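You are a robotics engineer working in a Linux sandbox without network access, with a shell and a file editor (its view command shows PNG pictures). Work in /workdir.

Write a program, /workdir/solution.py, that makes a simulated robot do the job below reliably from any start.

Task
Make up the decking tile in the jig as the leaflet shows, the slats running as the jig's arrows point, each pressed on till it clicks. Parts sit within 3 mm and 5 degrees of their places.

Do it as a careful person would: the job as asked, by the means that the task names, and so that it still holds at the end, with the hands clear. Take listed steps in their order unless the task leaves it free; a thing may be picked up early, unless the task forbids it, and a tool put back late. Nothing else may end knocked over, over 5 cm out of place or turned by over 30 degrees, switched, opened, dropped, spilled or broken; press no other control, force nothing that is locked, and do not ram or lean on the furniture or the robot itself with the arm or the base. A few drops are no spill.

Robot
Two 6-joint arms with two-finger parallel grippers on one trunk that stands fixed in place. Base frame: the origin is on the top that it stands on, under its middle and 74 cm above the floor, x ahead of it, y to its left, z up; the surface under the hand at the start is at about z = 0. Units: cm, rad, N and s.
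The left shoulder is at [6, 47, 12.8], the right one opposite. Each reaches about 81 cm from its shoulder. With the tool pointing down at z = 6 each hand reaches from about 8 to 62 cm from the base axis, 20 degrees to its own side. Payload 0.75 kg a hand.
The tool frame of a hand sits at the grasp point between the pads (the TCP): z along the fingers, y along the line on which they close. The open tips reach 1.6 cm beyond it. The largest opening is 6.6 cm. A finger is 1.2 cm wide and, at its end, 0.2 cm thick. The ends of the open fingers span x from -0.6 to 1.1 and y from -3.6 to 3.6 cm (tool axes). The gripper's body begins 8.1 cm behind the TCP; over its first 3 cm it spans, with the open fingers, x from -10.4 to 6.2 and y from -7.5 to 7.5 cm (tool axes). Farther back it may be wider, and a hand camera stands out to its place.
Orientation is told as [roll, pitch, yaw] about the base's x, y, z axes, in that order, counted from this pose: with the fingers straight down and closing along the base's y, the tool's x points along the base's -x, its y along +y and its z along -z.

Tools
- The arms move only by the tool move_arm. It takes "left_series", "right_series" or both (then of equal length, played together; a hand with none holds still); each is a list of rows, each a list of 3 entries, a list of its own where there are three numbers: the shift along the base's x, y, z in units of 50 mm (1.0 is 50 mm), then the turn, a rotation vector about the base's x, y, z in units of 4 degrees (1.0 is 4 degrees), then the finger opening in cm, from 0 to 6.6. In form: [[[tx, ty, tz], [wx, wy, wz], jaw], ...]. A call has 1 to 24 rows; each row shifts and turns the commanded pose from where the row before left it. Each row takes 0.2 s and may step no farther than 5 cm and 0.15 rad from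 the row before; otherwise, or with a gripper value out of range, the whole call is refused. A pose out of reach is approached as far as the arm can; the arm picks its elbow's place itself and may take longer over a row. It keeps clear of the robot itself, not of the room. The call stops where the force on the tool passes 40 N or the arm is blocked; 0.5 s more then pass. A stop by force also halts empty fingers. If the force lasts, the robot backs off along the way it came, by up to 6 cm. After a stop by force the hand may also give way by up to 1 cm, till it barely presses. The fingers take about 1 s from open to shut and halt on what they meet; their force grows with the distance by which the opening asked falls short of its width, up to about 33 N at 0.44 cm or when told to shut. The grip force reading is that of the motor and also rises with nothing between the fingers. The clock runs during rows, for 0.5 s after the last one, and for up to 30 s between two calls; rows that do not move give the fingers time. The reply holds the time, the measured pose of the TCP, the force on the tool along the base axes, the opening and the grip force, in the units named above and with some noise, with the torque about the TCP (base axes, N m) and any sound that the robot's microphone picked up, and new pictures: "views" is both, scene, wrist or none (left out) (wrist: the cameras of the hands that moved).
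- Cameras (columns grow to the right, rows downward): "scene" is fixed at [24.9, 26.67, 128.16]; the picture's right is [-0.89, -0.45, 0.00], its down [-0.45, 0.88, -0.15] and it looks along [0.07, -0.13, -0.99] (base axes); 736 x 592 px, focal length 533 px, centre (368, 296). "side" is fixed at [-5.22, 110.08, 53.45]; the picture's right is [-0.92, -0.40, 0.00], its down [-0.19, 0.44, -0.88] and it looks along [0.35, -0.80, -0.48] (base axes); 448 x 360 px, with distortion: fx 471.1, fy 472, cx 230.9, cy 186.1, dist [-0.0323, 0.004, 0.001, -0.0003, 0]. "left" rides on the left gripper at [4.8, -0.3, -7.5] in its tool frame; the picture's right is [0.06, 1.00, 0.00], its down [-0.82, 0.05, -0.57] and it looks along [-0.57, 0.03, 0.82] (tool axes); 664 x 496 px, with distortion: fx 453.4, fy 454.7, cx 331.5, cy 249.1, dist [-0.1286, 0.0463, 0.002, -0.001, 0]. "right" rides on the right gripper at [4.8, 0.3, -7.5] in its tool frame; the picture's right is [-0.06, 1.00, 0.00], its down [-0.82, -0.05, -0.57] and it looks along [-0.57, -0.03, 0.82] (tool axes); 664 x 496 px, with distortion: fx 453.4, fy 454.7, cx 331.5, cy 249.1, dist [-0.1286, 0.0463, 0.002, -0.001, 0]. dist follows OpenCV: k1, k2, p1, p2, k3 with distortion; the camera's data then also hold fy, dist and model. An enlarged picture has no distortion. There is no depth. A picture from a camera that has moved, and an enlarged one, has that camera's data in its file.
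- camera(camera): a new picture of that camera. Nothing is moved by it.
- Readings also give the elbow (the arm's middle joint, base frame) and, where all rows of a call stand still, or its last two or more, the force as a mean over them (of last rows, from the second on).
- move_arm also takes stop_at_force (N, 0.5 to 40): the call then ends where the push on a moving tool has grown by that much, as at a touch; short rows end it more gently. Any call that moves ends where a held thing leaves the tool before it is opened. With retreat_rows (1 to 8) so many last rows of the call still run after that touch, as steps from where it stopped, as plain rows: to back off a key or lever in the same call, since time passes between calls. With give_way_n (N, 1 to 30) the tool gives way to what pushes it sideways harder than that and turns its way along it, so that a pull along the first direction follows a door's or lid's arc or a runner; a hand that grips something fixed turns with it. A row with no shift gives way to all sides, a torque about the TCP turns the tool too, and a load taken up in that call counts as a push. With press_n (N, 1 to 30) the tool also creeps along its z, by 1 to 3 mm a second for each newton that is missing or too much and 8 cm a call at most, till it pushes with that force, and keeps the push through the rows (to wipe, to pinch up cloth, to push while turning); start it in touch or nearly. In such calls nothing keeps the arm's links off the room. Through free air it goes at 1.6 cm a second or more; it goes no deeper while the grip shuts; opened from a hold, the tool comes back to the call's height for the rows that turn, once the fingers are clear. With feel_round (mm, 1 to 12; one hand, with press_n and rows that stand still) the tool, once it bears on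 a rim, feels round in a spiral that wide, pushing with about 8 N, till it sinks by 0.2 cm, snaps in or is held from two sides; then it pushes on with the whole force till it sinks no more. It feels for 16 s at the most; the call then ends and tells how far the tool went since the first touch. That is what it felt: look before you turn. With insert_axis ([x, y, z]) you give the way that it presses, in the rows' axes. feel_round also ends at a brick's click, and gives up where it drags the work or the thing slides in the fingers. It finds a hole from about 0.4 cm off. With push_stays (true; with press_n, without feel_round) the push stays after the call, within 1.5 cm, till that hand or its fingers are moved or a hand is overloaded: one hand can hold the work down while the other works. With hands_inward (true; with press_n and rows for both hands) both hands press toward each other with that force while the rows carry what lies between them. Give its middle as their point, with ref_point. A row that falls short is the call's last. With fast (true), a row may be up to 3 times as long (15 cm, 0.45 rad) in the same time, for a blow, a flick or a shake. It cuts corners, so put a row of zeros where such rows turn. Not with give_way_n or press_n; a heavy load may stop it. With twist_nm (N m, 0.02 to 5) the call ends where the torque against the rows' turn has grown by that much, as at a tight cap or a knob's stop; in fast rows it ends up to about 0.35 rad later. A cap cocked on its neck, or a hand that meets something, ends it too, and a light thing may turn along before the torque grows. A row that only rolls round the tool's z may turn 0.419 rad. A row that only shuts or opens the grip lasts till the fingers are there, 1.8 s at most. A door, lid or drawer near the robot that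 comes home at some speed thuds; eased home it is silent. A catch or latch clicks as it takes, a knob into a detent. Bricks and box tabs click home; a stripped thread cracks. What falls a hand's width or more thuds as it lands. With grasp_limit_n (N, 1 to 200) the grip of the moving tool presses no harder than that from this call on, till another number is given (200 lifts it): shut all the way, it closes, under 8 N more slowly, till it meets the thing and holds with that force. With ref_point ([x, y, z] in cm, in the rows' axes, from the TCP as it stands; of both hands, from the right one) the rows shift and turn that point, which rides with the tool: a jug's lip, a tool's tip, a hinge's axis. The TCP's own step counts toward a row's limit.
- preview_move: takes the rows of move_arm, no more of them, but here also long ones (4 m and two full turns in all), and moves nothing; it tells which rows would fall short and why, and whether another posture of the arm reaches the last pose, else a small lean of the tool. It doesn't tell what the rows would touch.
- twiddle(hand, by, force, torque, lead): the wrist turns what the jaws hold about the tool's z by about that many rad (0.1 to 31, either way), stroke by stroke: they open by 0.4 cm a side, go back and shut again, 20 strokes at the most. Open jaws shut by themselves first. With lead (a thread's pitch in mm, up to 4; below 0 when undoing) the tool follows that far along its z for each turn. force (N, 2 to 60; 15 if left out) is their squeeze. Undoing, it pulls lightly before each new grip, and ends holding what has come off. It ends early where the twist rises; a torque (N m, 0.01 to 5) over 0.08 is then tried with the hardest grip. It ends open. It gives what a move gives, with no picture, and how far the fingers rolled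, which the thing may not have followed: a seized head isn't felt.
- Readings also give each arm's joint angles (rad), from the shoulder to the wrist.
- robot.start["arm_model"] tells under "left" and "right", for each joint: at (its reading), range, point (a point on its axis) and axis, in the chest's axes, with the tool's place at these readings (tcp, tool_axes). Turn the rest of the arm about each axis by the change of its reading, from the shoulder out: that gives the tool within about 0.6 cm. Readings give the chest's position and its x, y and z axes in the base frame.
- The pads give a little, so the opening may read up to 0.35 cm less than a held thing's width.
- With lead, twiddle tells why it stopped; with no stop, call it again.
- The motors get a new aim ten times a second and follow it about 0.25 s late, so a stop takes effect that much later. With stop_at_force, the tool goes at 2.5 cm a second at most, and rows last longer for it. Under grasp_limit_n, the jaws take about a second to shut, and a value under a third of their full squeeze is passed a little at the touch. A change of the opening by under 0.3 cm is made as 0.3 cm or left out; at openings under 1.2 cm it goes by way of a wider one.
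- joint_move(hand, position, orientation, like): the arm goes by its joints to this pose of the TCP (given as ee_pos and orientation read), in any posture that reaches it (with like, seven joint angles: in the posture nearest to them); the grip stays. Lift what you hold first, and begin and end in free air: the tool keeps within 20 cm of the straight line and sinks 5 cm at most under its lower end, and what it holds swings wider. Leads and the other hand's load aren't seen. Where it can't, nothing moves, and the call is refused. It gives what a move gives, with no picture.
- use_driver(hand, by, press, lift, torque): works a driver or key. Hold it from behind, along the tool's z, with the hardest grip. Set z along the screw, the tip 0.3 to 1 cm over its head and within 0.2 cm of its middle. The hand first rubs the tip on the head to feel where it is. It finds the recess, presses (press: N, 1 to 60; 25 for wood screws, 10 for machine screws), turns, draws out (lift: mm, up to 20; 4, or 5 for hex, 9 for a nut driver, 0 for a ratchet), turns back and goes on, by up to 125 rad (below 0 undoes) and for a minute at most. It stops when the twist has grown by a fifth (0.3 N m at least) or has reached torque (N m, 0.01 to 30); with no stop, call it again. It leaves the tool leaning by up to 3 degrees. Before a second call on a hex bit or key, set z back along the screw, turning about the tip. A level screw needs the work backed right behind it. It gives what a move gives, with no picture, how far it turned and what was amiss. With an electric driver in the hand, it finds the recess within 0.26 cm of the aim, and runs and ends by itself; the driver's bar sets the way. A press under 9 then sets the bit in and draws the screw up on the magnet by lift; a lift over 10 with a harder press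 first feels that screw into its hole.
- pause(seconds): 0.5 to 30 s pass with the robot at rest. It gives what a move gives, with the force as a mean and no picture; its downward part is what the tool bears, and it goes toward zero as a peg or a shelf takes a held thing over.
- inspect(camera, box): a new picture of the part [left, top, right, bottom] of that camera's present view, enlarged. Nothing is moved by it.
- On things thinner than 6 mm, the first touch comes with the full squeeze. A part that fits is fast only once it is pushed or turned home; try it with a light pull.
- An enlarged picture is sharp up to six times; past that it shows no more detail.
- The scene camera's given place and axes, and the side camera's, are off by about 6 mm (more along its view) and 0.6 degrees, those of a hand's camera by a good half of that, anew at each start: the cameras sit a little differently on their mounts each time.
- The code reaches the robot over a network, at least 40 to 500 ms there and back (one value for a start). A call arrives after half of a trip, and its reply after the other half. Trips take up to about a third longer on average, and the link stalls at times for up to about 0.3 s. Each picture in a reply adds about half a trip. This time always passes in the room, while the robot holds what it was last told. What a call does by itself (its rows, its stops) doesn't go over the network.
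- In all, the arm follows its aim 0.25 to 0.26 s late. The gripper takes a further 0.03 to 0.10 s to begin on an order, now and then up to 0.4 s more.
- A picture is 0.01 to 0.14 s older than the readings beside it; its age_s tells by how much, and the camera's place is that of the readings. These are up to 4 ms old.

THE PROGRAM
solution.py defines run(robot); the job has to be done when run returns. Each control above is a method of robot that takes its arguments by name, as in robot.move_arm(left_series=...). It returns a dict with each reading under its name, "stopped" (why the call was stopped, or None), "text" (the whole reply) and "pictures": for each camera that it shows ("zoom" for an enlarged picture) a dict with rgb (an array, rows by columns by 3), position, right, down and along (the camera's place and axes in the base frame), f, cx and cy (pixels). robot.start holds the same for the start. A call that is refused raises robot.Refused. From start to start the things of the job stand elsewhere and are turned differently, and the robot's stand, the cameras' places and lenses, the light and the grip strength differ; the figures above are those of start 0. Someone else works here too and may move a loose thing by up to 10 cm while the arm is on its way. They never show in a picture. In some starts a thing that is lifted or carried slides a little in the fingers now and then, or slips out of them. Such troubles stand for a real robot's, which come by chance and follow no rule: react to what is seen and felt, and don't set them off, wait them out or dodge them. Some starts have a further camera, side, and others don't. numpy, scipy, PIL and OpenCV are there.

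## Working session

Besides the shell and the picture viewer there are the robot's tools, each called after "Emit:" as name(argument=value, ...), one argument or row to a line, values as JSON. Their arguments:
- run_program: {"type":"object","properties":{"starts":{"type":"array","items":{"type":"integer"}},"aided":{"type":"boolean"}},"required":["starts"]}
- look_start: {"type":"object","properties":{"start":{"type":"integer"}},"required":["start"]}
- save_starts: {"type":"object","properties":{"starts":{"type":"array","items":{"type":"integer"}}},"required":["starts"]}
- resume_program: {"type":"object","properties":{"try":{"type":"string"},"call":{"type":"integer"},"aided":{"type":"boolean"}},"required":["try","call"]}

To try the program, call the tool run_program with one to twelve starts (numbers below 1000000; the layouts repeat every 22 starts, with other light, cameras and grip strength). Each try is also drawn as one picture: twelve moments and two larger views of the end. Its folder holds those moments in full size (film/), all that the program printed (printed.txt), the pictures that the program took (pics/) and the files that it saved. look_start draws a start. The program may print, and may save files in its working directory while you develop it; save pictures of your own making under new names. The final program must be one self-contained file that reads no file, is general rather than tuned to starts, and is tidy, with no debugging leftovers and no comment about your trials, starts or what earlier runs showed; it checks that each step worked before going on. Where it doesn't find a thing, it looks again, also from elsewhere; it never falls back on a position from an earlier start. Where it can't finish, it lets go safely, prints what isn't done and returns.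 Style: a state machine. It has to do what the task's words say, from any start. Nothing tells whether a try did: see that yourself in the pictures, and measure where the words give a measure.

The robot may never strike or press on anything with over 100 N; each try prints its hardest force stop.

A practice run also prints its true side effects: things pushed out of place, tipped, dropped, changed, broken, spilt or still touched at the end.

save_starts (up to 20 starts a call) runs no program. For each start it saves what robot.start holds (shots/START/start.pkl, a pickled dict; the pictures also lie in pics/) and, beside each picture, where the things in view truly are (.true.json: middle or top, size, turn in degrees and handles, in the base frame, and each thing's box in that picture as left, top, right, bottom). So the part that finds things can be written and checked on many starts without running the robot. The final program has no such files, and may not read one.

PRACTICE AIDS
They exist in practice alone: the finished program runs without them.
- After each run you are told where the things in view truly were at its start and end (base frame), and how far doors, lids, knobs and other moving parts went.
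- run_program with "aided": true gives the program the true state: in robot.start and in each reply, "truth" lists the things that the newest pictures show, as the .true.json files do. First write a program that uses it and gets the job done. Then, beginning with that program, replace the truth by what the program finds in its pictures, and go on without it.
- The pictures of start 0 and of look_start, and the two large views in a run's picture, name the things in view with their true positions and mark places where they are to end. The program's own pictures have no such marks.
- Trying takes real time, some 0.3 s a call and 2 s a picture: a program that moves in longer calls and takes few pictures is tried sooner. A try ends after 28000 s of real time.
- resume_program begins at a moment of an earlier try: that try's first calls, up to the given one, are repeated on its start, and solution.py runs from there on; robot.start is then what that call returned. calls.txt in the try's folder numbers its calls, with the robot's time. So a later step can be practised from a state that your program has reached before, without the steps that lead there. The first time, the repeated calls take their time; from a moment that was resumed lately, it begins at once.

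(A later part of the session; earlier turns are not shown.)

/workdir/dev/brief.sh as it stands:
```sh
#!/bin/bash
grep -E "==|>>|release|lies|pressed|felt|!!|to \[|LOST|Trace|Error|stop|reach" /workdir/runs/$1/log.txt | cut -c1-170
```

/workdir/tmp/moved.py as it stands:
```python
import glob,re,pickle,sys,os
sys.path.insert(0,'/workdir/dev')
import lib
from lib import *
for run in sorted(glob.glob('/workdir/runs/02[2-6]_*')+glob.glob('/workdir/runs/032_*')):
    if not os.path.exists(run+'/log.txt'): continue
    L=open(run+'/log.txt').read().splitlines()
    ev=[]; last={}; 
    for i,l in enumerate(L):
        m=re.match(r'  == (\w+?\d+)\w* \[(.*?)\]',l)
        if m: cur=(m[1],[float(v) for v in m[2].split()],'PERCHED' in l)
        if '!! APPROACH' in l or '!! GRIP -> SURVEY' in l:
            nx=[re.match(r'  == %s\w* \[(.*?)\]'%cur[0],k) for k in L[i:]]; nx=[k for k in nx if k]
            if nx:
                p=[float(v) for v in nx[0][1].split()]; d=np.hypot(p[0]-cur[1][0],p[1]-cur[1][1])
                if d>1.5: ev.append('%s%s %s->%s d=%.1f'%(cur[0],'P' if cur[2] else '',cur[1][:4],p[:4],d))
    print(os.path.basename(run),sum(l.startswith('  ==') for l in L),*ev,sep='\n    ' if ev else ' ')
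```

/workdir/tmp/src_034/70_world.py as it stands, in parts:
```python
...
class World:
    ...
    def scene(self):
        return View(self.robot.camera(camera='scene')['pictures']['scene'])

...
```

Emit:
run_program(
  starts=[66,67,69,70,72,74,75,77,78,81],
)

```text
start 66: the program ran to its end; ended at 1807 s after 608 calls; force stops 0; side effects: none; picture: runs/035_start66/film.png
truly, at the start (base frame, cm): corner joiner middle [36.5, 43.6, 0.9], turned -63.0 degrees; tile mat middle [34.1, 58.9, 1.1], turned 76.0 degrees; tile mat middle [16.4, 27.3, 1.1], turned -120.0 degrees; tile mat middle [41.3, 31.1, 1.1], turned 5.0 degrees; tile mat middle [60.2, 47.6, 1.1], turned 56.0 degrees; dark slat middle [25.5, -12.3, 0.9], turned -87.0 degrees; pale slat middle [5.0, -24.4, 0.9], turned -135.0 degrees; dark slat middle [41.1, -32.9, 0.9], turned 91.0 degrees; dark slat middle [68.3, -15.6, 0.9], turned 32.0 degrees; pale slat middle [51.8, -11.8, 0.9], turned -96.0 degrees; dark slat middle [24.0, -26.9, 0.9], turned -71.0 degrees; dark slat middle [33.1, -13.1, 0.9], turned 78.0 degrees; pale slat middle [44.4, -12.2, 0.9], turned -103.0 degrees; dark slat middle [10.1, -5.7, 0.9], turned 66.0 degrees; dark slat middle [71.7, -31.8, 0.9], turned -54.0 degrees; pale slat middle [17.8, 9.5, 0.9], turned 88.0 degrees
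truly, at the end (base frame, cm): corner joiner middle [37.5, 9.9, 1.8], turned -90.0 degrees; tile mat middle [31.2, 16.1, 2.5], turned 90.0 degrees; tile mat middle [31.2, 3.6, 2.5], turned 180.0 degrees; tile mat middle [43.9, 16.0, 2.5], turned 0.0 degrees; tile mat middle [43.6, 3.6, 2.5], turned 90.0 degrees; dark slat middle [39.5, 3.6, 3.8], turned -90.0 degrees; pale slat middle [43.9, 16.0, 3.8], turned 180.0 degrees; dark slat middle [35.3, 16.1, 3.8], turned 90.0 degrees; dark slat middle [47.7, 3.6, 3.8], turned 90.0 degrees; pale slat middle [43.6, 3.6, 3.8], turned -90.0 degrees; dark slat middle [31.1, -0.5, 3.8], turned 0.0 degrees; dark slat middle [27.1, 16.1, 3.8], turned 90.0 degrees; pale slat middle [31.2, 3.6, 3.8], turned 180.0 degrees; dark slat middle [43.9, 20.1, 3.8], turned 0.0 degrees; dark slat middle [43.8, 11.9, 3.8], turned 180.0 degrees; pale slat middle [31.2, 16.1, 3.8], turned 90.0 degrees
!! SURVEY SEARCH 28
!! CARRY SURVEY 245
!! CARRY SURVEY 303
!! CARRY SURVEY 337
!! CARRY SURVEY 420
!! CARRY SURVEY 432
!! GRIP PLAN 443
!! CARRY SURVEY 452
!! CARRY SURVEY 488
!! APPROACH SURVEY 511
!! CARRY SURVEY 582
The tile is made up, and every slat has clicked.
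moves 33 calls 608 real 2350

start 67: the program ran to its end; ended at 1683 s after 560 calls; force stops 0; side effects: none; picture: runs/035_start67/film.png
truly, at the start (base frame, cm): corner joiner middle [57.5, 32.7, 0.9], turned -170.0 degrees; tile mat middle [23.7, 54.9, 1.1], turned -56.0 degrees; tile mat middle [15.1, 29.5, 1.1], turned -140.0 degrees; tile mat middle [38.5, 33.4, 1.1], turned -76.0 degrees; tile mat middle [43.6, 49.0, 1.1], turned -91.0 degrees; dark slat middle [13.6, -2.8, 0.9], turned -114.0 degrees; pale slat middle [17.4, -19.5, 0.9], turned -118.0 degrees; dark slat middle [30.7, -28.3, 0.9], turned 58.0 degrees; dark slat middle [72.0, -33.1, 0.9], turned 91.0 degrees; pale slat middle [48.9, -10.5, 0.9], turned -101.0 degrees; dark slat middle [4.6, -25.6, 0.9], turned 53.0 degrees; dark slat middle [28.3, -12.8, 0.9], turned -104.0 degrees; pale slat middle [42.1, -11.9, 0.9], turned -93.0 degrees; dark slat middle [41.3, -33.6, 0.9], turned -111.0 degrees; dark slat middle [55.9, -27.5, 0.9], turned -79.0 degrees; pale slat middle [35.3, -13.8, 0.9], turned -87.0 degrees
truly, at the end (base frame, cm): corner joiner middle [37.5, 10.0, 1.8], turned 179.0 degrees; tile mat middle [43.8, 16.1, 2.5], turned 0.0 degrees; tile mat middle [31.2, 3.7, 2.5], turned 180.0 degrees; tile mat middle [31.3, 16.2, 2.5], turned -90.0 degrees; tile mat middle [43.6, 3.7, 2.5], turned 90.0 degrees; dark slat middle [43.8, 12.0, 3.8], turned 0.0 degrees; pale slat middle [43.8, 16.1, 3.8], turned 0.0 degrees; dark slat middle [31.2, -0.4, 3.8], turned 0.0 degrees; dark slat middle [47.7, 3.7, 3.8], turned -90.0 degrees; pale slat middle [43.6, 3.7, 3.8], turned -90.0 degrees; dark slat middle [43.8, 20.2, 3.8], turned 0.0 degrees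; dark slat middle [27.2, 16.2, 3.8], turned -90.0 degrees; pale slat middle [31.3, 16.2, 3.8], turned -90.0 degrees; dark slat middle [31.2, 7.8, 3.8], turned 0.0 degrees; dark slat middle [35.4, 16.1, 3.8], turned -90.0 degrees; pale slat middle [31.2, 3.7, 3.8], turned 0.0 degrees
!! CARRY SURVEY 218
!! CARRY SURVEY 254
!! CHECK PLAN 270
!! GRIP PLAN 283
!! CARRY SURVEY 402
!! APPROACH SURVEY 429
!! CARRY SURVEY 443
The tile is made up, and every slat has clicked.
moves 30 calls 560 real 2213

start 69: the program ran to its end; ended at 1456 s after 577 calls; force stops 0; side effects: none; picture: runs/035_start69/film.png
truly, at the start (base frame, cm): corner joiner middle [51.3, 35.8, 0.9], turned -40.0 degrees; tile mat middle [23.2, 50.5, 1.1], turned -167.0 degrees; tile mat middle [15.4, 27.5, 1.1], turned 92.0 degrees; tile mat middle [30.2, 32.7, 1.1], turned -89.0 degrees; tile mat middle [50.0, 57.4, 1.1], turned -80.0 degrees; dark slat middle [18.5, 5.8, 0.9], turned 104.0 degrees; pale slat middle [22.6, -21.4, 0.9], turned -85.0 degrees; dark slat middle [8.1, -14.3, 0.9], turned 89.0 degrees; dark slat middle [67.1, -18.6, 0.9], turned 44.0 degrees; pale slat middle [31.8, -29.9, 0.9], turned -101.0 degrees; dark slat middle [9.2, -30.5, 0.9], turned 83.0 degrees; dark slat middle [29.8, -14.3, 0.9], turned -95.0 degrees; pale slat middle [44.1, -15.1, 0.9], turned -89.0 degrees; dark slat middle [70.1, -31.4, 0.9], turned -38.0 degrees; dark slat middle [46.3, -36.7, 0.9], turned 114.0 degrees; pale slat middle [38.5, -15.2, 0.9], turned -88.0 degrees
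truly, at the end (base frame, cm): corner joiner middle [37.5, 9.9, 1.8], turned 0.0 degrees; tile mat middle [43.7, 3.6, 2.5], turned -90.0 degrees; tile mat middle [31.2, 3.6, 2.5], turned 180.0 degrees; tile mat middle [43.9, 16.1, 2.5], turned 0.0 degrees; tile mat middle [31.4, 16.1, 2.5], turned -90.0 degrees; dark slat middle [27.3, 16.1, 3.8], turned 90.0 degrees; pale slat middle [43.9, 16.1, 3.8], turned 0.0 degrees; dark slat middle [43.9, 12.0, 3.8], turned 180.0 degrees; dark slat middle [47.8, 3.6, 3.8], turned 90.0 degrees; pale slat middle [31.2, 3.6, 3.8], turned 0.0 degrees; dark slat middle [43.9, 20.2, 3.8], turned 0.0 degrees; dark slat middle [31.2, -0.5, 3.8], turned 180.0 degrees; pale slat middle [43.7, 3.6, 3.8], turned -90.0 degrees; dark slat middle [35.5, 16.1, 3.8], turned 90.0 degrees; dark slat middle [39.6, 3.7, 3.8], turned -90.0 degrees; pale slat middle [31.4, 16.1, 3.8], turned -90.0 degrees
!! APPROACH SURVEY 29
!! CARRY SURVEY 58
!! CARRY SURVEY 265
!! CARRY SURVEY 330
!! CHECK PLAN 350
!! GRIP PLAN 359
!! CARRY SURVEY 548
The tile is made up, and every slat has clicked.
moves 33 calls 577 real 2231

start 70: the program ran to its end; ended at 1805 s after 687 calls; force stops 0; side effects: none; picture: runs/035_start70/film.png
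truly, at the start (base frame, cm): corner joiner middle [57.2, 42.5, 0.9], turned 105.0 degrees; tile mat middle [24.7, 59.5, 1.1], turned 116.0 degrees; tile mat middle [21.2, 32.2, 1.1], turned 174.0 degrees; tile mat middle [44.0, 35.1, 1.1], turned -23.0 degrees; tile mat middle [61.0, 56.0, 1.1], turned -46.0 degrees; dark slat middle [12.3, -4.2, 0.9], turned -178.0 degrees; pale slat middle [33.2, -29.6, 0.9], turned -107.0 degrees; dark slat middle [3.9, -17.0, 0.9], turned 100.0 degrees; dark slat middle [54.5, -8.1, 0.9], turned -90.0 degrees; pale slat middle [44.7, -13.0, 0.9], turned -112.0 degrees; dark slat middle [19.3, -26.8, 0.9], turned -54.0 degrees; dark slat middle [28.7, -11.2, 0.9], turned -103.0 degrees; pale slat middle [73.4, -21.4, 0.9], turned 121.0 degrees; dark slat middle [41.6, -33.5, 0.9], turned -87.0 degrees; dark slat middle [58.4, -29.3, 0.9], turned -115.0 degrees; pale slat middle [36.9, -15.6, 0.9], turned -87.0 degrees
truly, at the end (base frame, cm): corner joiner middle [37.5, 10.0, 1.8], turned 89.0 degrees; tile mat middle [31.2, 3.7, 2.5], turned 180.0 degrees; tile mat middle [31.3, 16.2, 2.5], turned 90.0 degrees; tile mat middle [43.9, 16.3, 2.5], turned 0.0 degrees; tile mat middle [43.6, 3.6, 2.5], turned -90.0 degrees; dark slat middle [31.2, 7.8, 3.8], turned 180.0 degrees; pale slat middle [31.3, 16.2, 3.8], turned -90.0 degrees; dark slat middle [47.7, 3.6, 3.8], turned 90.0 degrees; dark slat middle [43.9, 20.4, 3.8], turned -180.0 degrees; pale slat middle [31.2, 3.7, 3.8], turned 180.0 degrees; dark slat middle [31.2, -0.4, 3.8], turned 0.0 degrees; dark slat middle [39.5, 3.6, 3.8], turned -90.0 degrees; pale slat middle [43.9, 16.3, 3.8], turned 180.0 degrees; dark slat middle [35.4, 16.2, 3.8], turned -90.0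 degrees; dark slat middle [43.9, 12.2, 3.8], turned 180.0 degrees; pale slat middle [43.6, 3.6, 3.8], turned -90.0 degrees
!! CARRY SURVEY 52
!! CARRY SURVEY 88
!! CARRY SURVEY 131
!! CARRY SURVEY 300
!! APPROACH SURVEY 304
!! CARRY SURVEY 341
!! CARRY SURVEY 357
!! GRIP SURVEY 366
!! CARRY SURVEY 485
!! CARRY SURVEY 595
!! SET_DOWN SURVEY 627
The tile is made up, and every slat has clicked.
moves 38 calls 687 real 2367

start 72: the program ran to its end; ended at 1475 s after 588 calls; force stops 0; side effects: none; picture: runs/035_start72/film.png
truly, at the start (base frame, cm): corner joiner middle [64.2, 38.8, 0.9], turned 145.0 degrees; tile mat middle [27.0, 58.0, 1.1], turned 5.0 degrees; tile mat middle [15.0, 21.1, 1.1], turned 35.0 degrees; tile mat middle [49.3, 34.2, 1.1], turned -10.0 degrees; tile mat middle [55.1, 54.4, 1.1], turned 25.0 degrees; dark slat middle [14.3, -1.9, 0.9], turned 46.0 degrees; pale slat middle [33.8, -36.5, 0.9], turned 120.0 degrees; dark slat middle [65.7, -24.7, 0.9], turned 120.0 degrees; dark slat middle [55.6, -12.7, 0.9], turned -100.0 degrees; pale slat middle [48.9, -12.1, 0.9], turned -91.0 degrees; dark slat middle [23.1, -28.3, 0.9], turned -77.0 degrees; dark slat middle [11.9, -19.6, 0.9], turned 54.0 degrees; pale slat middle [42.0, -14.4, 0.9], turned -103.0 degrees; dark slat middle [42.7, -32.4, 0.9], turned -89.0 degrees; dark slat middle [49.6, -45.1, 0.9], turned 8.0 degrees; pale slat middle [26.4, -12.1, 0.9], turned 105.0 degrees
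truly, at the end (base frame, cm): corner joiner middle [37.4, 10.0, 1.8], turned 180.0 degrees; tile mat middle [31.1, 3.7, 2.5], turned 0.0 degrees; tile mat middle [43.6, 3.8, 2.5], turned -90.0 degrees; tile mat middle [43.8, 16.2, 2.5], turned 0.0 degrees; tile mat middle [31.3, 16.2, 2.5], turned 90.0 degrees; dark slat middle [31.2, 7.8, 3.8], turned 0.0 degrees; pale slat middle [43.8, 16.2, 3.8], turned 180.0 degrees; dark slat middle [47.7, 3.8, 3.8], turned 90.0 degrees; dark slat middle [43.8, 12.1, 3.8], turned 0.0 degrees; pale slat middle [31.3, 16.2, 3.8], turned -91.0 degrees; dark slat middle [31.1, -0.4, 3.8], turned 0.0 degrees; dark slat middle [43.8, 20.3, 3.8], turned 0.0 degrees; pale slat middle [31.1, 3.7, 3.8], turned 0.0 degrees; dark slat middle [39.5, 3.8, 3.8], turned 90.0 degrees; dark slat middle [27.2, 16.2, 3.8], turned 90.0 degrees; pale slat middle [43.6, 3.8, 3.8], turned 90.0 degrees
!! CARRY SURVEY 57
!! CARRY SURVEY 251
!! APPROACH SURVEY 278
!! CARRY SURVEY 314
!! CARRY SURVEY 349
!! CARRY SURVEY 432
!! CARRY SURVEY 482
The tile is made up, and every slat has clicked.
moves 32 calls 588 real 2029

start 74: the program ran to its end; ended at 1315 s after 540 calls; force stops 0; side effects: none; picture: runs/035_start74/film.png
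truly, at the start (base frame, cm): corner joiner middle [50.7, 39.4, 0.9], turned -54.0 degrees; tile mat middle [26.8, 53.7, 1.1], turned 177.0 degrees; tile mat middle [13.4, 26.6, 1.1], turned -109.0 degrees; tile mat middle [38.2, 30.6, 1.1], turned 86.0 degrees; tile mat middle [56.3, 53.2, 1.1], turned -112.0 degrees; dark slat middle [17.7, -11.5, 0.9], turned 51.0 degrees; pale slat middle [29.0, -25.4, 0.9], turned -91.0 degrees; dark slat middle [39.4, -27.3, 0.9], turned -115.0 degrees; dark slat middle [55.5, -13.5, 0.9], turned -92.0 degrees; pale slat middle [63.6, -18.9, 0.9], turned 120.0 degrees; dark slat middle [17.7, -27.5, 0.9], turned -151.0 degrees; dark slat middle [13.2, 7.1, 0.9], turned 154.0 degrees; pale slat middle [45.3, -12.3, 0.9], turned 156.0 degrees; dark slat middle [36.1, -42.5, 0.9], turned -32.0 degrees; dark slat middle [65.1, -33.9, 0.9], turned -25.0 degrees; pale slat middle [30.5, -7.9, 0.9], turned 2.0 degrees
truly, at the end (base frame, cm): corner joiner middle [37.5, 10.0, 1.8], turned -91.0 degrees; tile mat middle [43.9, 16.2, 2.5], turned 180.0 degrees; tile mat middle [31.4, 16.2, 2.5], turned -90.0 degrees; tile mat middle [31.2, 3.6, 2.5], turned 0.0 degrees; tile mat middle [43.6, 3.6, 2.5], turned -90.0 degrees; dark slat middle [27.3, 16.2, 3.8], turned 90.0 degrees; pale slat middle [31.4, 16.2, 3.8], turned -90.0 degrees; dark slat middle [39.5, 3.6, 3.8], turned 90.0 degrees; dark slat middle [47.7, 3.6, 3.8], turned -90.0 degrees; pale slat middle [43.9, 16.2, 3.8], turned 0.0 degrees; dark slat middle [43.9, 12.1, 3.8], turned 0.0 degrees; dark slat middle [31.2, 7.7, 3.8], turned 180.0 degrees; pale slat middle [31.2, 3.6, 3.8], turned -180.0 degrees; dark slat middle [31.2, -0.5, 3.8], turned 0.0 degrees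; dark slat middle [43.9, 20.3, 3.8], turned 180.0 degrees; pale slat middle [43.6, 3.6, 3.8], turned 90.0 degrees
!! APPROACH SURVEY 49
!! CARRY SURVEY 102
!! CARRY SURVEY 224
!! CARRY SURVEY 283
The tile is made up, and every slat has clicked.
moves 28 calls 540 real 1827

start 75: the program ran to its end; ended at 1564 s after 577 calls; force stops 0; side effects: none; picture: runs/035_start75/film.png
truly, at the start (base frame, cm): corner joiner middle [60.6, 37.2, 0.9], turned 53.0 degrees; tile mat middle [27.2, 51.8, 1.1], turned -160.0 degrees; tile mat middle [14.8, 28.2, 1.1], turned 15.0 degrees; tile mat middle [45.3, 33.3, 1.1], turned -99.0 degrees; tile mat middle [50.6, 51.8, 1.1], turned -138.0 degrees; dark slat middle [13.2, -2.1, 0.9], turned 129.0 degrees; pale slat middle [27.7, -33.7, 0.9], turned -97.0 degrees; dark slat middle [35.9, -31.0, 0.9], turned 87.0 degrees; dark slat middle [54.9, -15.6, 0.9], turned -88.0 degrees; pale slat middle [49.3, -14.1, 0.9], turned -93.0 degrees; dark slat middle [10.7, -26.3, 0.9], turned -176.0 degrees; dark slat middle [24.9, -16.7, 0.9], turned -117.0 degrees; pale slat middle [41.9, -10.1, 0.9], turned -81.0 degrees; dark slat middle [42.6, -29.4, 0.9], turned -99.0 degrees; dark slat middle [70.5, -24.8, 0.9], turned -143.0 degrees; pale slat middle [34.4, -12.0, 0.9], turned -82.0 degrees
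truly, at the end (base frame, cm): corner joiner middle [37.5, 10.0, 1.8], turned 89.0 degrees; tile mat middle [31.3, 16.2, 2.5], turned -90.0 degrees; tile mat middle [43.6, 3.7, 2.5], turned -90.0 degrees; tile mat middle [31.2, 3.7, 2.5], turned 180.0 degrees; tile mat middle [43.8, 16.3, 2.5], turned -180.0 degrees; dark slat middle [35.4, 16.2, 3.8], turned 90.0 degrees; pale slat middle [43.8, 16.3, 3.8], turned -180.0 degrees; dark slat middle [31.2, 7.8, 3.8], turned 0.0 degrees; dark slat middle [43.8, 20.4, 3.8], turned -180.0 degrees; pale slat middle [43.6, 3.7, 3.8], turned -90.0 degrees; dark slat middle [39.5, 3.7, 3.8], turned 90.0 degrees; dark slat middle [27.2, 16.2, 3.8], turned -90.0 degrees; pale slat middle [31.3, 16.2, 3.8], turned -90.0 degrees; dark slat middle [31.1, -0.4, 3.8], turned 180.0 degrees; dark slat middle [47.7, 3.6, 3.8], turned -90.0 degrees; pale slat middle [31.2, 3.7, 3.8], turned 0.0 degrees
!! APPROACH SURVEY 64
!! CARRY SURVEY 228
!! CARRY SURVEY 282
!! CARRY SURVEY 320
!! CARRY SURVEY 436
!! APPROACH SURVEY 442
!! CARRY SURVEY 481
The tile is made up, and every slat has clicked.
moves 31 calls 577 real 2203

start 77: the program ran to its end; ended at 1480 s after 609 calls; force stops 0; side effects: none; picture: runs/035_start77/film.png
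truly, at the start (base frame, cm): corner joiner middle [42.2, 45.4, 0.9], turned 15.0 degrees; tile mat middle [25.1, 40.9, 1.1], turned 87.0 degrees; tile mat middle [21.2, 20.7, 1.1], turned -95.0 degrees; tile mat middle [36.1, 25.7, 1.1], turned -89.0 degrees; tile mat middle [69.1, 26.1, 1.1], turned 24.0 degrees; dark slat middle [5.7, -24.6, 0.9], turned 123.0 degrees; pale slat middle [20.6, -34.6, 0.9], turned -112.0 degrees; dark slat middle [31.6, -36.4, 0.9], turned -66.0 degrees; dark slat middle [51.8, -22.6, 0.9], turned 129.0 degrees; pale slat middle [55.2, 13.0, 0.9], turned -83.0 degrees; dark slat middle [21.4, -20.3, 0.9], turned -51.0 degrees; dark slat middle [13.8, -5.4, 0.9], turned -76.0 degrees; pale slat middle [41.7, -23.7, 0.9], turned -92.0 degrees; dark slat middle [41.8, -40.7, 0.9], turned -81.0 degrees; dark slat middle [63.8, -44.4, 0.9], turned -179.0 degrees; pale slat middle [34.0, -21.1, 0.9], turned 79.0 degrees
truly, at the end (base frame, cm): corner joiner middle [37.6, 0.0, 1.8], turned 1.0 degrees; tile mat middle [43.7, 6.4, 2.5], turned 180.0 degrees; tile mat middle [31.2, -6.3, 2.5], turned 0.0 degrees; tile mat middle [31.3, 6.1, 2.5], turned -90.0 degrees; tile mat middle [43.7, -6.4, 2.5], turned 90.0 degrees; dark slat middle [43.7, 2.3, 3.8], turned -180.0 degrees; pale slat middle [31.3, 6.1, 3.8], turned 90.0 degrees; dark slat middle [47.8, -6.4, 3.8], turned 90.0 degrees; dark slat middle [39.6, -6.3, 3.8], turned 90.0 degrees; pale slat middle [43.7, 6.4, 3.8], turned 0.0 degrees; dark slat middle [31.2, -10.4, 3.8], turned 0.0 degrees; dark slat middle [43.7, 10.5, 3.8], turned 180.0 degrees; pale slat middle [43.7, -6.4, 3.8], turned 90.0 degrees; dark slat middle [31.2, -2.2, 3.8], turned 0.0 degrees; dark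 slat middle [35.4, 6.1, 3.8], turned -90.0 degrees; pale slat middle [31.2, -6.3, 3.8], turned 0.0 degrees
!! CARRY SURVEY 36
!! CARRY SURVEY 49
!! GRIP PLAN 60
!! CHECK PLAN 179
!! CHECK PLAN 199
!! CHECK PLAN 221
!! CHECK PLAN 237
!! CARRY SURVEY 249
!! CARRY SURVEY 368
!! CARRY SURVEY 403
!! CARRY SURVEY 516
!! CARRY SURVEY 540
The tile is made up, and every slat has clicked.
moves 31 calls 609 real 2264

start 78: the program ran to its end; ended at 1343 s after 567 calls; force stops 0; side effects: none; picture: runs/035_start78/film.png
truly, at the start (base frame, cm): corner joiner middle [58.1, 39.0, 0.9], turned -81.0 degrees; tile mat middle [23.7, 56.6, 1.1], turned 174.0 degrees; tile mat middle [10.2, 23.1, 1.1], turned 55.0 degrees; tile mat middle [30.4, 33.0, 1.1], turned -68.0 degrees; tile mat middle [50.7, 53.1, 1.1], turned -154.0 degrees; dark slat middle [19.9, -9.4, 0.9], turned 126.0 degrees; pale slat middle [29.7, -31.2, 0.9], turned -91.0 degrees; dark slat middle [36.3, -24.1, 0.9], turned -86.0 degrees; dark slat middle [52.3, -11.4, 0.9], turned -90.0 degrees; pale slat middle [63.5, -22.1, 0.9], turned 35.0 degrees; dark slat middle [20.2, -27.6, 0.9], turned -100.0 degrees; dark slat middle [31.5, -10.3, 0.9], turned 119.0 degrees; pale slat middle [43.7, -14.2, 0.9], turned -105.0 degrees; dark slat middle [43.4, -29.3, 0.9], turned -89.0 degrees; dark slat middle [47.8, -44.2, 0.9], turned -152.0 degrees; pale slat middle [6.9, -22.1, 0.9], turned -57.0 degrees
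truly, at the end (base frame, cm): corner joiner middle [37.6, 9.9, 1.8], turned -90.0 degrees; tile mat middle [31.2, 3.7, 2.5], turned 180.0 degrees; tile mat middle [43.7, 3.6, 2.5], turned -90.0 degrees; tile mat middle [31.4, 16.1, 2.5], turned -90.0 degrees; tile mat middle [43.9, 16.1, 2.5], turned 180.0 degrees; dark slat middle [27.3, 16.1, 3.8], turned 90.0 degrees; pale slat middle [43.9, 16.1, 3.8], turned 0.0 degrees; dark slat middle [31.2, 7.8, 3.8], turned 0.0 degrees; dark slat middle [35.5, 16.1, 3.8], turned -90.0 degrees; pale slat middle [43.7, 3.6, 3.8], turned 90.0 degrees; dark slat middle [31.2, -0.4, 3.8], turned 180.0 degrees; dark slat middle [39.6, 3.6, 3.8], turned 90.0 degrees; pale slat middle [31.2, 3.7, 3.8], turned 0.0 degrees; dark slat middle [43.8, 12.0, 3.8], turned 0.0 degrees; dark slat middle [47.8, 3.6, 3.8], turned 90.0 degrees; pale slat middle [31.4, 16.1, 3.8], turned -90.0 degrees
!! CARRY SURVEY 149
!! CARRY SURVEY 284
!! CARRY SURVEY 466
!! CARRY SURVEY 501
The tile is made up, and every slat has clicked.
moves 28 calls 567 real 1981

start 81: the program ran to its end; ended at 729 s after 184 calls; force stops 0; side effects: none; picture: runs/035_start81/film.png
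truly, at the start (base frame, cm): corner joiner middle [63.5, 41.3, 0.9], turned 37.0 degrees; tile mat middle [28.0, 51.4, 1.1], turned -167.0 degrees; tile mat middle [15.4, 27.6, 1.1], turned 14.0 degrees; tile mat middle [36.4, 31.8, 1.1], turned 20.0 degrees; tile mat middle [48.5, 55.4, 1.1], turned -4.0 degrees; dark slat middle [23.6, -10.3, 0.9], turned 80.0 degrees; pale slat middle [28.3, -33.6, 0.9], turned -90.0 degrees; dark slat middle [35.8, -27.1, 0.9], turned -91.0 degrees; dark slat middle [50.4, -10.6, 0.9], turned -79.0 degrees; pale slat middle [42.0, -14.6, 0.9], turned 84.0 degrees; dark slat middle [16.8, -30.7, 0.9], turned -169.0 degrees; dark slat middle [4.0, -10.0, 0.9], turned 166.0 degrees; pale slat middle [64.5, -29.2, 0.9], turned 82.0 degrees; dark slat middle [42.4, -28.9, 0.9], turned -94.0 degrees; dark slat middle [57.4, -25.7, 0.9], turned -86.0 degrees; pale slat middle [35.0, -10.8, 0.9], turned -87.0 degrees
truly, at the end (base frame, cm): corner joiner middle [37.4, 10.0, 1.8], turned 0.0 degrees; tile mat middle [28.0, 51.4, 1.1], turned -167.0 degrees; tile mat middle [15.4, 27.6, 1.1], turned 14.0 degrees; tile mat middle [36.4, 31.8, 1.1], turned 20.0 degrees; tile mat middle [49.5, 28.6, 2.6], turned -9.0 degrees; dark slat middle [23.6, -10.3, 0.9], turned 80.0 degrees; pale slat middle [28.3, -33.6, 0.9], turned -90.0 degrees; dark slat middle [35.8, -27.1, 0.9], turned -91.0 degrees; dark slat middle [50.4, -10.6, 0.9], turned -79.0 degrees; pale slat middle [42.0, -14.6, 0.9], turned 84.0 degrees; dark slat middle [16.8, -30.7, 0.9], turned -169.0 degrees; dark slat middle [4.0, -10.0, 0.9], turned 166.0 degrees; pale slat middle [64.5, -29.2, 0.9], turned 82.0 degrees; dark slat middle [42.4, -28.9, 0.9], turned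 -94.0 degrees; dark slat middle [57.4, -25.7, 0.9], turned -86.0 degrees; pale slat middle [35.0, -10.8, 0.9], turned -87.0 degrees
!! CARRY SURVEY 56
!! APPROACH SURVEY 61
!! APPROACH SURVEY 66
!! APPROACH SURVEY 71
!! APPROACH SURVEY 76
!! APPROACH SURVEY 82
!! APPROACH SURVEY 87
!! APPROACH SURVEY 92
!! APPROACH SURVEY 97
!! APPROACH SURVEY 103
!! APPROACH SURVEY 108
!! APPROACH SURVEY 113
!! APPROACH SURVEY 118
!! APPROACH SURVEY 124
!! APPROACH SURVEY 129
!! APPROACH SURVEY 134
!! APPROACH SURVEY 139
!! APPROACH SURVEY 145
!! APPROACH SURVEY 150
!! APPROACH SURVEY 155
!! APPROACH SURVEY 160
!! APPROACH SURVEY 166
!! APPROACH SURVEY 171
!! APPROACH SURVEY 176
!! APPROACH SURVEY 181
Not done, since a mat is out of reach. Still to be fitted: 4 x mat, 4 x pale slat, 8 x dark slat
moves 32 calls 184 real 1001
```

```bash
cd /workdir
awk '/DROP|left the tool/{f=1} f' runs/035_start81/log.txt | cut -c1-150 | head -60; grep -n "push" runs/035_start81/log.txt | cut -c1-150
```

```text
  >> DROP mat1 [49.2 27.2 3.8 178.6 0.4]
    release at [-178.9 110.1 29.5 -0.1 0.4 179.1]  F [-7.2, 3.0, -0.6] held 1.29
    grip 6.6 -> 6.59
  !! CARRY -> SURVEY
SURVEY #56 t=234 call=224 sim=179
    ov28 #59 scene mat1  0.37 [-1.8 14 0 0 0 0.7]
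PLAN #59 t=243 call=232 sim=187
  == mat1 [53.6 27.8 0 174.4 0] left pitch 0 off [0 0 0.3] 
APPROACH #59 t=243 call=232 sim=187
    ov29 #61  mat1  0.21 [7.6 1.9 0 0 0 -1.3]
    poises 0.00[53.6 27.8 0 174.4 0] -0.02[53.6 27.8 1.4 174.4 12.6] -0.02[53.6 27.8 1.4 174.4 12.6]
  !! APPROACH -> SURVEY
SURVEY #61 t=259 call=243 sim=198
    ov30 #64 scene mat1  0.38 [-2.5 6 0 0 0 0.4]
PLAN #64 t=272 call=255 sim=210
  == mat1 [53.6 27.8 0 174.4 0] left pitch 10 off [0 0 0.4] 
APPROACH #64 t=272 call=255 sim=210
    ov31 #66  mat1  0.15 [-6 7.4 0 0 0.2 -3.3]
    poises 0.00[53.6 27.8 0 174.4 0] -0.02[53.6 27.8 1.4 174.4 12.6] -0.02[53.6 27.8 1.4 174.4 12.6]
  !! APPROACH -> SURVEY
SURVEY #66 t=292 call=270 sim=220
    ov32 #69 scene mat1  0.38 [-2.4 6 0 0 0 0.4]
PLAN #69 t=311 call=288 sim=232
  == mat1 [53.6 27.8 0 174.3 0] left pitch -10 off [0 0 0.4] 
APPROACH #69 t=311 call=288 sim=232
    ov33 #71  mat1  0.17 [-6.3 4.5 0 0 0.1 -3.5]
    poises 0.00[53.6 27.8 0 174.3 0] -0.02[53.6 27.8 1.4 174.3 12.6] -0.02[53.6 27.8 1.4 174.3 12.6]
  !! APPROACH -> SURVEY
SURVEY #71 t=328 call=301 sim=242
    ov34 #74 scene mat1  0.37 [-2.1 6 0 0 0 0.4]
PLAN #74 t=344 call=317 sim=254
  == mat1 [53.6 27.8 0 174.4 0] left pitch 0 off [0 -1.5 0.3] 
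APPROACH #74 t=345 call=317 sim=254
    ov35 #76  mat1  0.14 [-6 6.1 -0.2 0 0.2 -3.5]
    poises 0.00[53.6 27.8 0 174.4 0] -0.02[53.6 27.8 1.4 174.4 12.6] -0.02[53.6 27.8 1.4 174.4 12.6]
  !! APPROACH -> SURVEY
SURVEY #76 t=363 call=330 sim=264
    ov36 #79 scene mat1  0.37 [-2.2 5.9 0 0 0 0.3]
PLAN #79 t=380 call=347 sim=276
PUSH #79 t=381 call=347 sim=276
  >> push [53.6 27.8 0 174.5 0] NONE
SURVEY #79 t=382 call=347 sim=276
PLAN #80 t=386 call=350 sim=276
  == mat1 [53.6 27.8 0 174.4 0] left pitch 0 off [0 0 0.3] 
APPROACH #80 t=386 call=350 sim=276
    ov37 #82  mat1  0.21 [1.6 2.7 -0.6 0 0 2.7]
    poises 0.00[53.6 27.8 0 174.4 0] -0.02[53.6 27.8 1.4 174.4 12.6] -0.02[53.6 27.8 1.4 174.4 12.6]
  !! APPROACH -> SURVEY
SURVEY #82 t=399 call=359 sim=288
    ov38 #85 scene mat1  0.38 [-2.5 14 0 0 0 1.2]
PLAN #85 t=414 call=373 sim=299
  == mat1 [53.6 27.8 0 174.4 0] left pitch 10 off [0 0 0.4] 
APPROACH #85 t=414 call=373 sim=299
    ov39 #87  mat1  0.40 [-5.3 14.7 0.1 0.1 0 -3.8]
    poises 0.00[53.6 27.8 0 174.4 0] -0.02[53.6 27.8 1.4 174.4 12.6] -0.02[53.6 27.8 1.4 174.4 12.6]
  !! APPROACH -> SURVEY
SURVEY #87 t=426 call=382 sim=310
    ov40 #90 scene mat1  0.40 [-2.4 5.7 0 0 0 0.6]
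PLAN #90 t=443 call=397 sim=322
  == mat1 [53.6 27.8 0 174.3 0] left pitch -10 off [0 0 0.4] 
99:  >> push [53.6 27.8 0 174.5 0] NONE
135:  >> push [53.6 27.8 0 174.3 0] NONE
171:  >> push [53.6 27.8 0 174.4 0] NONE
207:  >> push [53.6 27.8 0 174.5 0] NONE
243:  >> push [53.6 27.8 0 174.4 0] NONE
279:  >> push [53.6 27.8 0 174.4 0] NONE
```

```bash
cd /workdir; python - <<'E'
import cv2,numpy as np,glob
r='runs/035_start81/'
a=cv2.imread(sorted(glob.glob(r+'pics/*scene.png'))[-1]); b=cv2.imread(r+'ov030.jpg'); c=cv2.imread(r+'ov029.jpg')
crop=lambda im: cv2.resize(im[130:290,190:400],(664,496),interpolation=cv2.INTER_CUBIC)
cv2.imwrite('tmp/a.png',cv2.resize(np.hstack([crop(a),crop(b),c]),None,fx=.75,fy=.75,interpolation=cv2.INTER_AREA))
E
```

```text
(no output)
```

View /workdir/tmp/a.png

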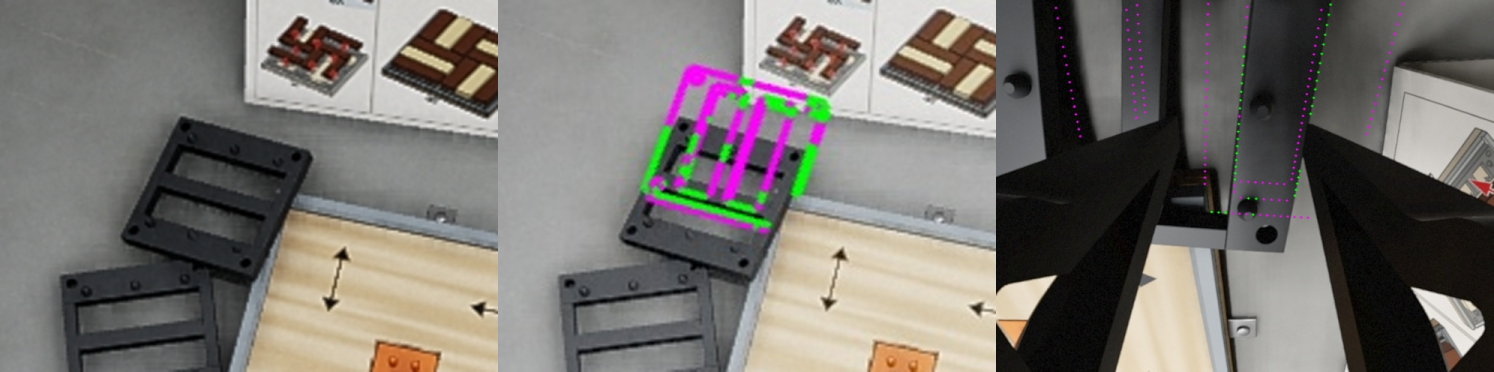

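```bash
cd /workdir; dev/brief.sh 035_start77 | cut -c1-130 | awk '/== pale/{exit} {print}' | tail -42; sed -n 20,34p runs/035_start66/log.txt | cut -c1-120; sed -i 's#runs/02\[2-6\]_\*#runs/034_*#; s#runs/032_\*#runs/035_start[67]*#' tmp/moved.py; python tmp/moved.py | grep -B2 "d=" | grep -v "^--" | tr '\n' ' ' | sed 's/03[45]_/\n&/g' | grep d= | cut -c1-220
```

```text
  == mat1 [69.4 26.7 0 24.4 0] left pitch -38 off [0 -1.5 0.6] 
    to [43.9 -6 1.4 90.2 0.2]
    felt to [0.7 -1.3 5.7 -0.1 -0.5 -0.2] False
    #160 stopped in row 3 (left hand): it sank and bears again, or is held from two sides the left tool went since the first touch
    felt to [0.7 -1.1 3 0.2 -0.9 -0.2] False
    felt to [0.4 -0.8 7 -0.3 -0.5 -0.1] False
    #169 stopped in row 3 (left hand): it sank and bears again, or is held from two sides the left tool went since the first touch
    felt to [-0.4 -0.9 1.1 -0.5 -0.9 -0.7] False
    felt to [3.8 -0.9 12.8 0 -0.8 -0.2] False
    #176 stopped in row 3 (left hand): it sank and bears again, or is held from two sides the left tool went since the first touch
    felt to [16 0.1 5.4 -0.8 -3.2 -2.1] False
    release at [18.1 -2.3 12.7 -1.4 -3.6 -2]  F [-1.4, 2.8, -3.1] held 1.3
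  !! CHECK -> PLAN
  == mat1 [43.9 -6 1.6 90.2 0.2] right pitch 10 off [0 0 0.4] PERCHED
    to [43.9 -6 1.4 90.2 0.2]
    felt to [-0.5 -0.5 8.9 -0.3 0.4 -0.6] False
    felt to [-0.6 -0.4 3 -0.9 1 1.3] False
    release at [0 -0.1 3 -0.9 0.8 1.1]  F [5.9, 6.9, 0.0] held 1.3
    lies [0.6 0.5 4.7 0.6 3.7 1.2]  NOT
  !! CHECK -> PLAN
  == mat1 [43.8 -6.1 1.9 91.3 3.9] right pitch 10 off [0 0 0.4] PERCHED
    to [43.9 -6 1.4 90.2 0.2]
    felt to [-8.2 -2.2 8.3 -1 1.4 0] False
    felt to [-4.9 -0.2 3.9 -1.7 2 1.1] False
    release at [-4.1 0 4.6 -1.6 1.7 0.9]  F [-4.0, -4.5, 0.1] held 1.33
    lies [0.9 0.4 3.5 0.3 5.7 1.1]  NOT
  !! CHECK -> PLAN
  == mat1 [43.8 -6.1 1.8 91.3 5.8] right pitch 10 off [0 0 0.4] PERCHED
    to [43.9 -6 1.4 90.2 0.2]
    felt to [-1.8 -0.8 8.4 -0.3 0.9 -0.4] False
    felt to [1.8 -0.2 2.6 -1.1 1.3 2.2] False
    release at [1.8 -0.2 2.6 -1.1 1.3 2.2]  F [2.3, 7.1, 3.9] held 1.3
  !! CHECK -> PLAN
  == mat1 [43.9 -6 1.6 90.2 0.2] right pitch 10 off [0 0 0.4] PERCHED
  >> DROP mat1 [44 -6.1 4.7 90.4 0.5]
    release at [-1.4 0.4 32.6 -0.1 0.3 0.2]  F [-10.1, -9.7, -2.3] held 1.3
  !! CARRY -> SURVEY
  == mat1 [46.9 -6 2.7 91.3 0] right pitch 10 off [0 0 0.4] PERCHED
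    to [43.9 -6 1.4 90.2 0.2]
    felt to [0 -1.5 2 -0.7 0.3 -0.3] False
    release at [-0.3 -1.7 3.5 -0.9 0.6 -0.2]  F [4.7, 4.1, -5.0] held 1.3
    lies [-0.3 -1.7 0.3 -0.3 0.3 0.2]  OK
    ov14 #28 scene mat2  0.63 [1.9 -0.8 0 0 0 -0.3]
    ov15 #28 scene mat2  0.61 [10.9 -2.1 0 0 0 -0.2]
    ov16 #28 scene mat2  0.56 [-0.9 -2.6 0 0 0 0.7]
    ov17 #28 scene mat3  0.55 [-6.2 3 0 0 0 -0.4]
    ov18 #28 scene mat4  0.30 [5.3 -3 0 0 0 -2.3]
    ov19 #28 scene mat4  0.22 [-0.4 -1.1 0 0 0 -1.4]
    ov20 #28 scene mat4  0.42 [-2.1 -0.3 0 0 0 0.3]
    ov21 #28 scene mat4  0.33 [-0.7 -3.3 0 0 0 0.8]
    ov22 #28 scene mat4  0.37 [2 -1.4 0 0 0 -1.2]
    ov23 #28 scene mat4  0.34 [6.9 3.4 0 0 0 0.2]
    ov24 #28 scene mat4  0.24 [-3.7 -4.1 0 0 0 3.4]
    ov25 #28 scene mat4  0.28 [-0.9 0.6 0 0 0 5.8]
  LOST ['mat4']
  !! SURVEY -> SEARCH
SEARCH #28 t=149 call=140 sim=121
034_start137     35     mat4 [23.7, 31.1, 0.0, 108.5]->[30.5, 38.6, 0.0, 113.4] d=10.1 
034_start46     27     pale8 [29.6, 73.8, 0.0, 100.2]->[43.7, 4.6, 3.1, 0.2] d=70.6 
034_start51     26     pale8 [29.7, -33.2, 0.0, 99.4]->[27.2, -42.0, 0.0, 105.4] d=9.1 
034_start54     26     pale8 [29.2, -33.1, 0.0, 93.1]->[25.3, -29.3, 0.0, 79.1] d=5.4 
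034_start61     23     mat1 [29.3, 46.9, 0.0, 45.7]->[29.4, 41.2, 0.0, 44.1] d=5.7 
035_start69     29     joiner0 [50.8, 36.1, 0.0, 48.6]->[42.7, 34.3, 0.0, 47.3] d=8.3 
035_start70     35     pale5 [14.0, -59.8, 0.0, 2.2]->[45.2, -1.4, 3.8, 89.5] d=66.2     dark9 [30.8, -8.2, 0.0, 25.9]->[35.4, -10.7, 2.0, 113.0] d=5.2 
035_start72     31     dark9 [23.4, -28.3, 0.0, 103.2]->[25.1, -34.8, 0.0, 105.2] d=6.7 
035_start74     26     mat1 [26.8, 53.8, 0.0, 176.5]->[33.6, 54.9, 0.0, 5.5] d=6.9 
035_start75     31     mat2 [26.7, 52.3, 0.0, 20.5]->[32.5, 58.7, 0.0, 24.9] d=8.6 
```

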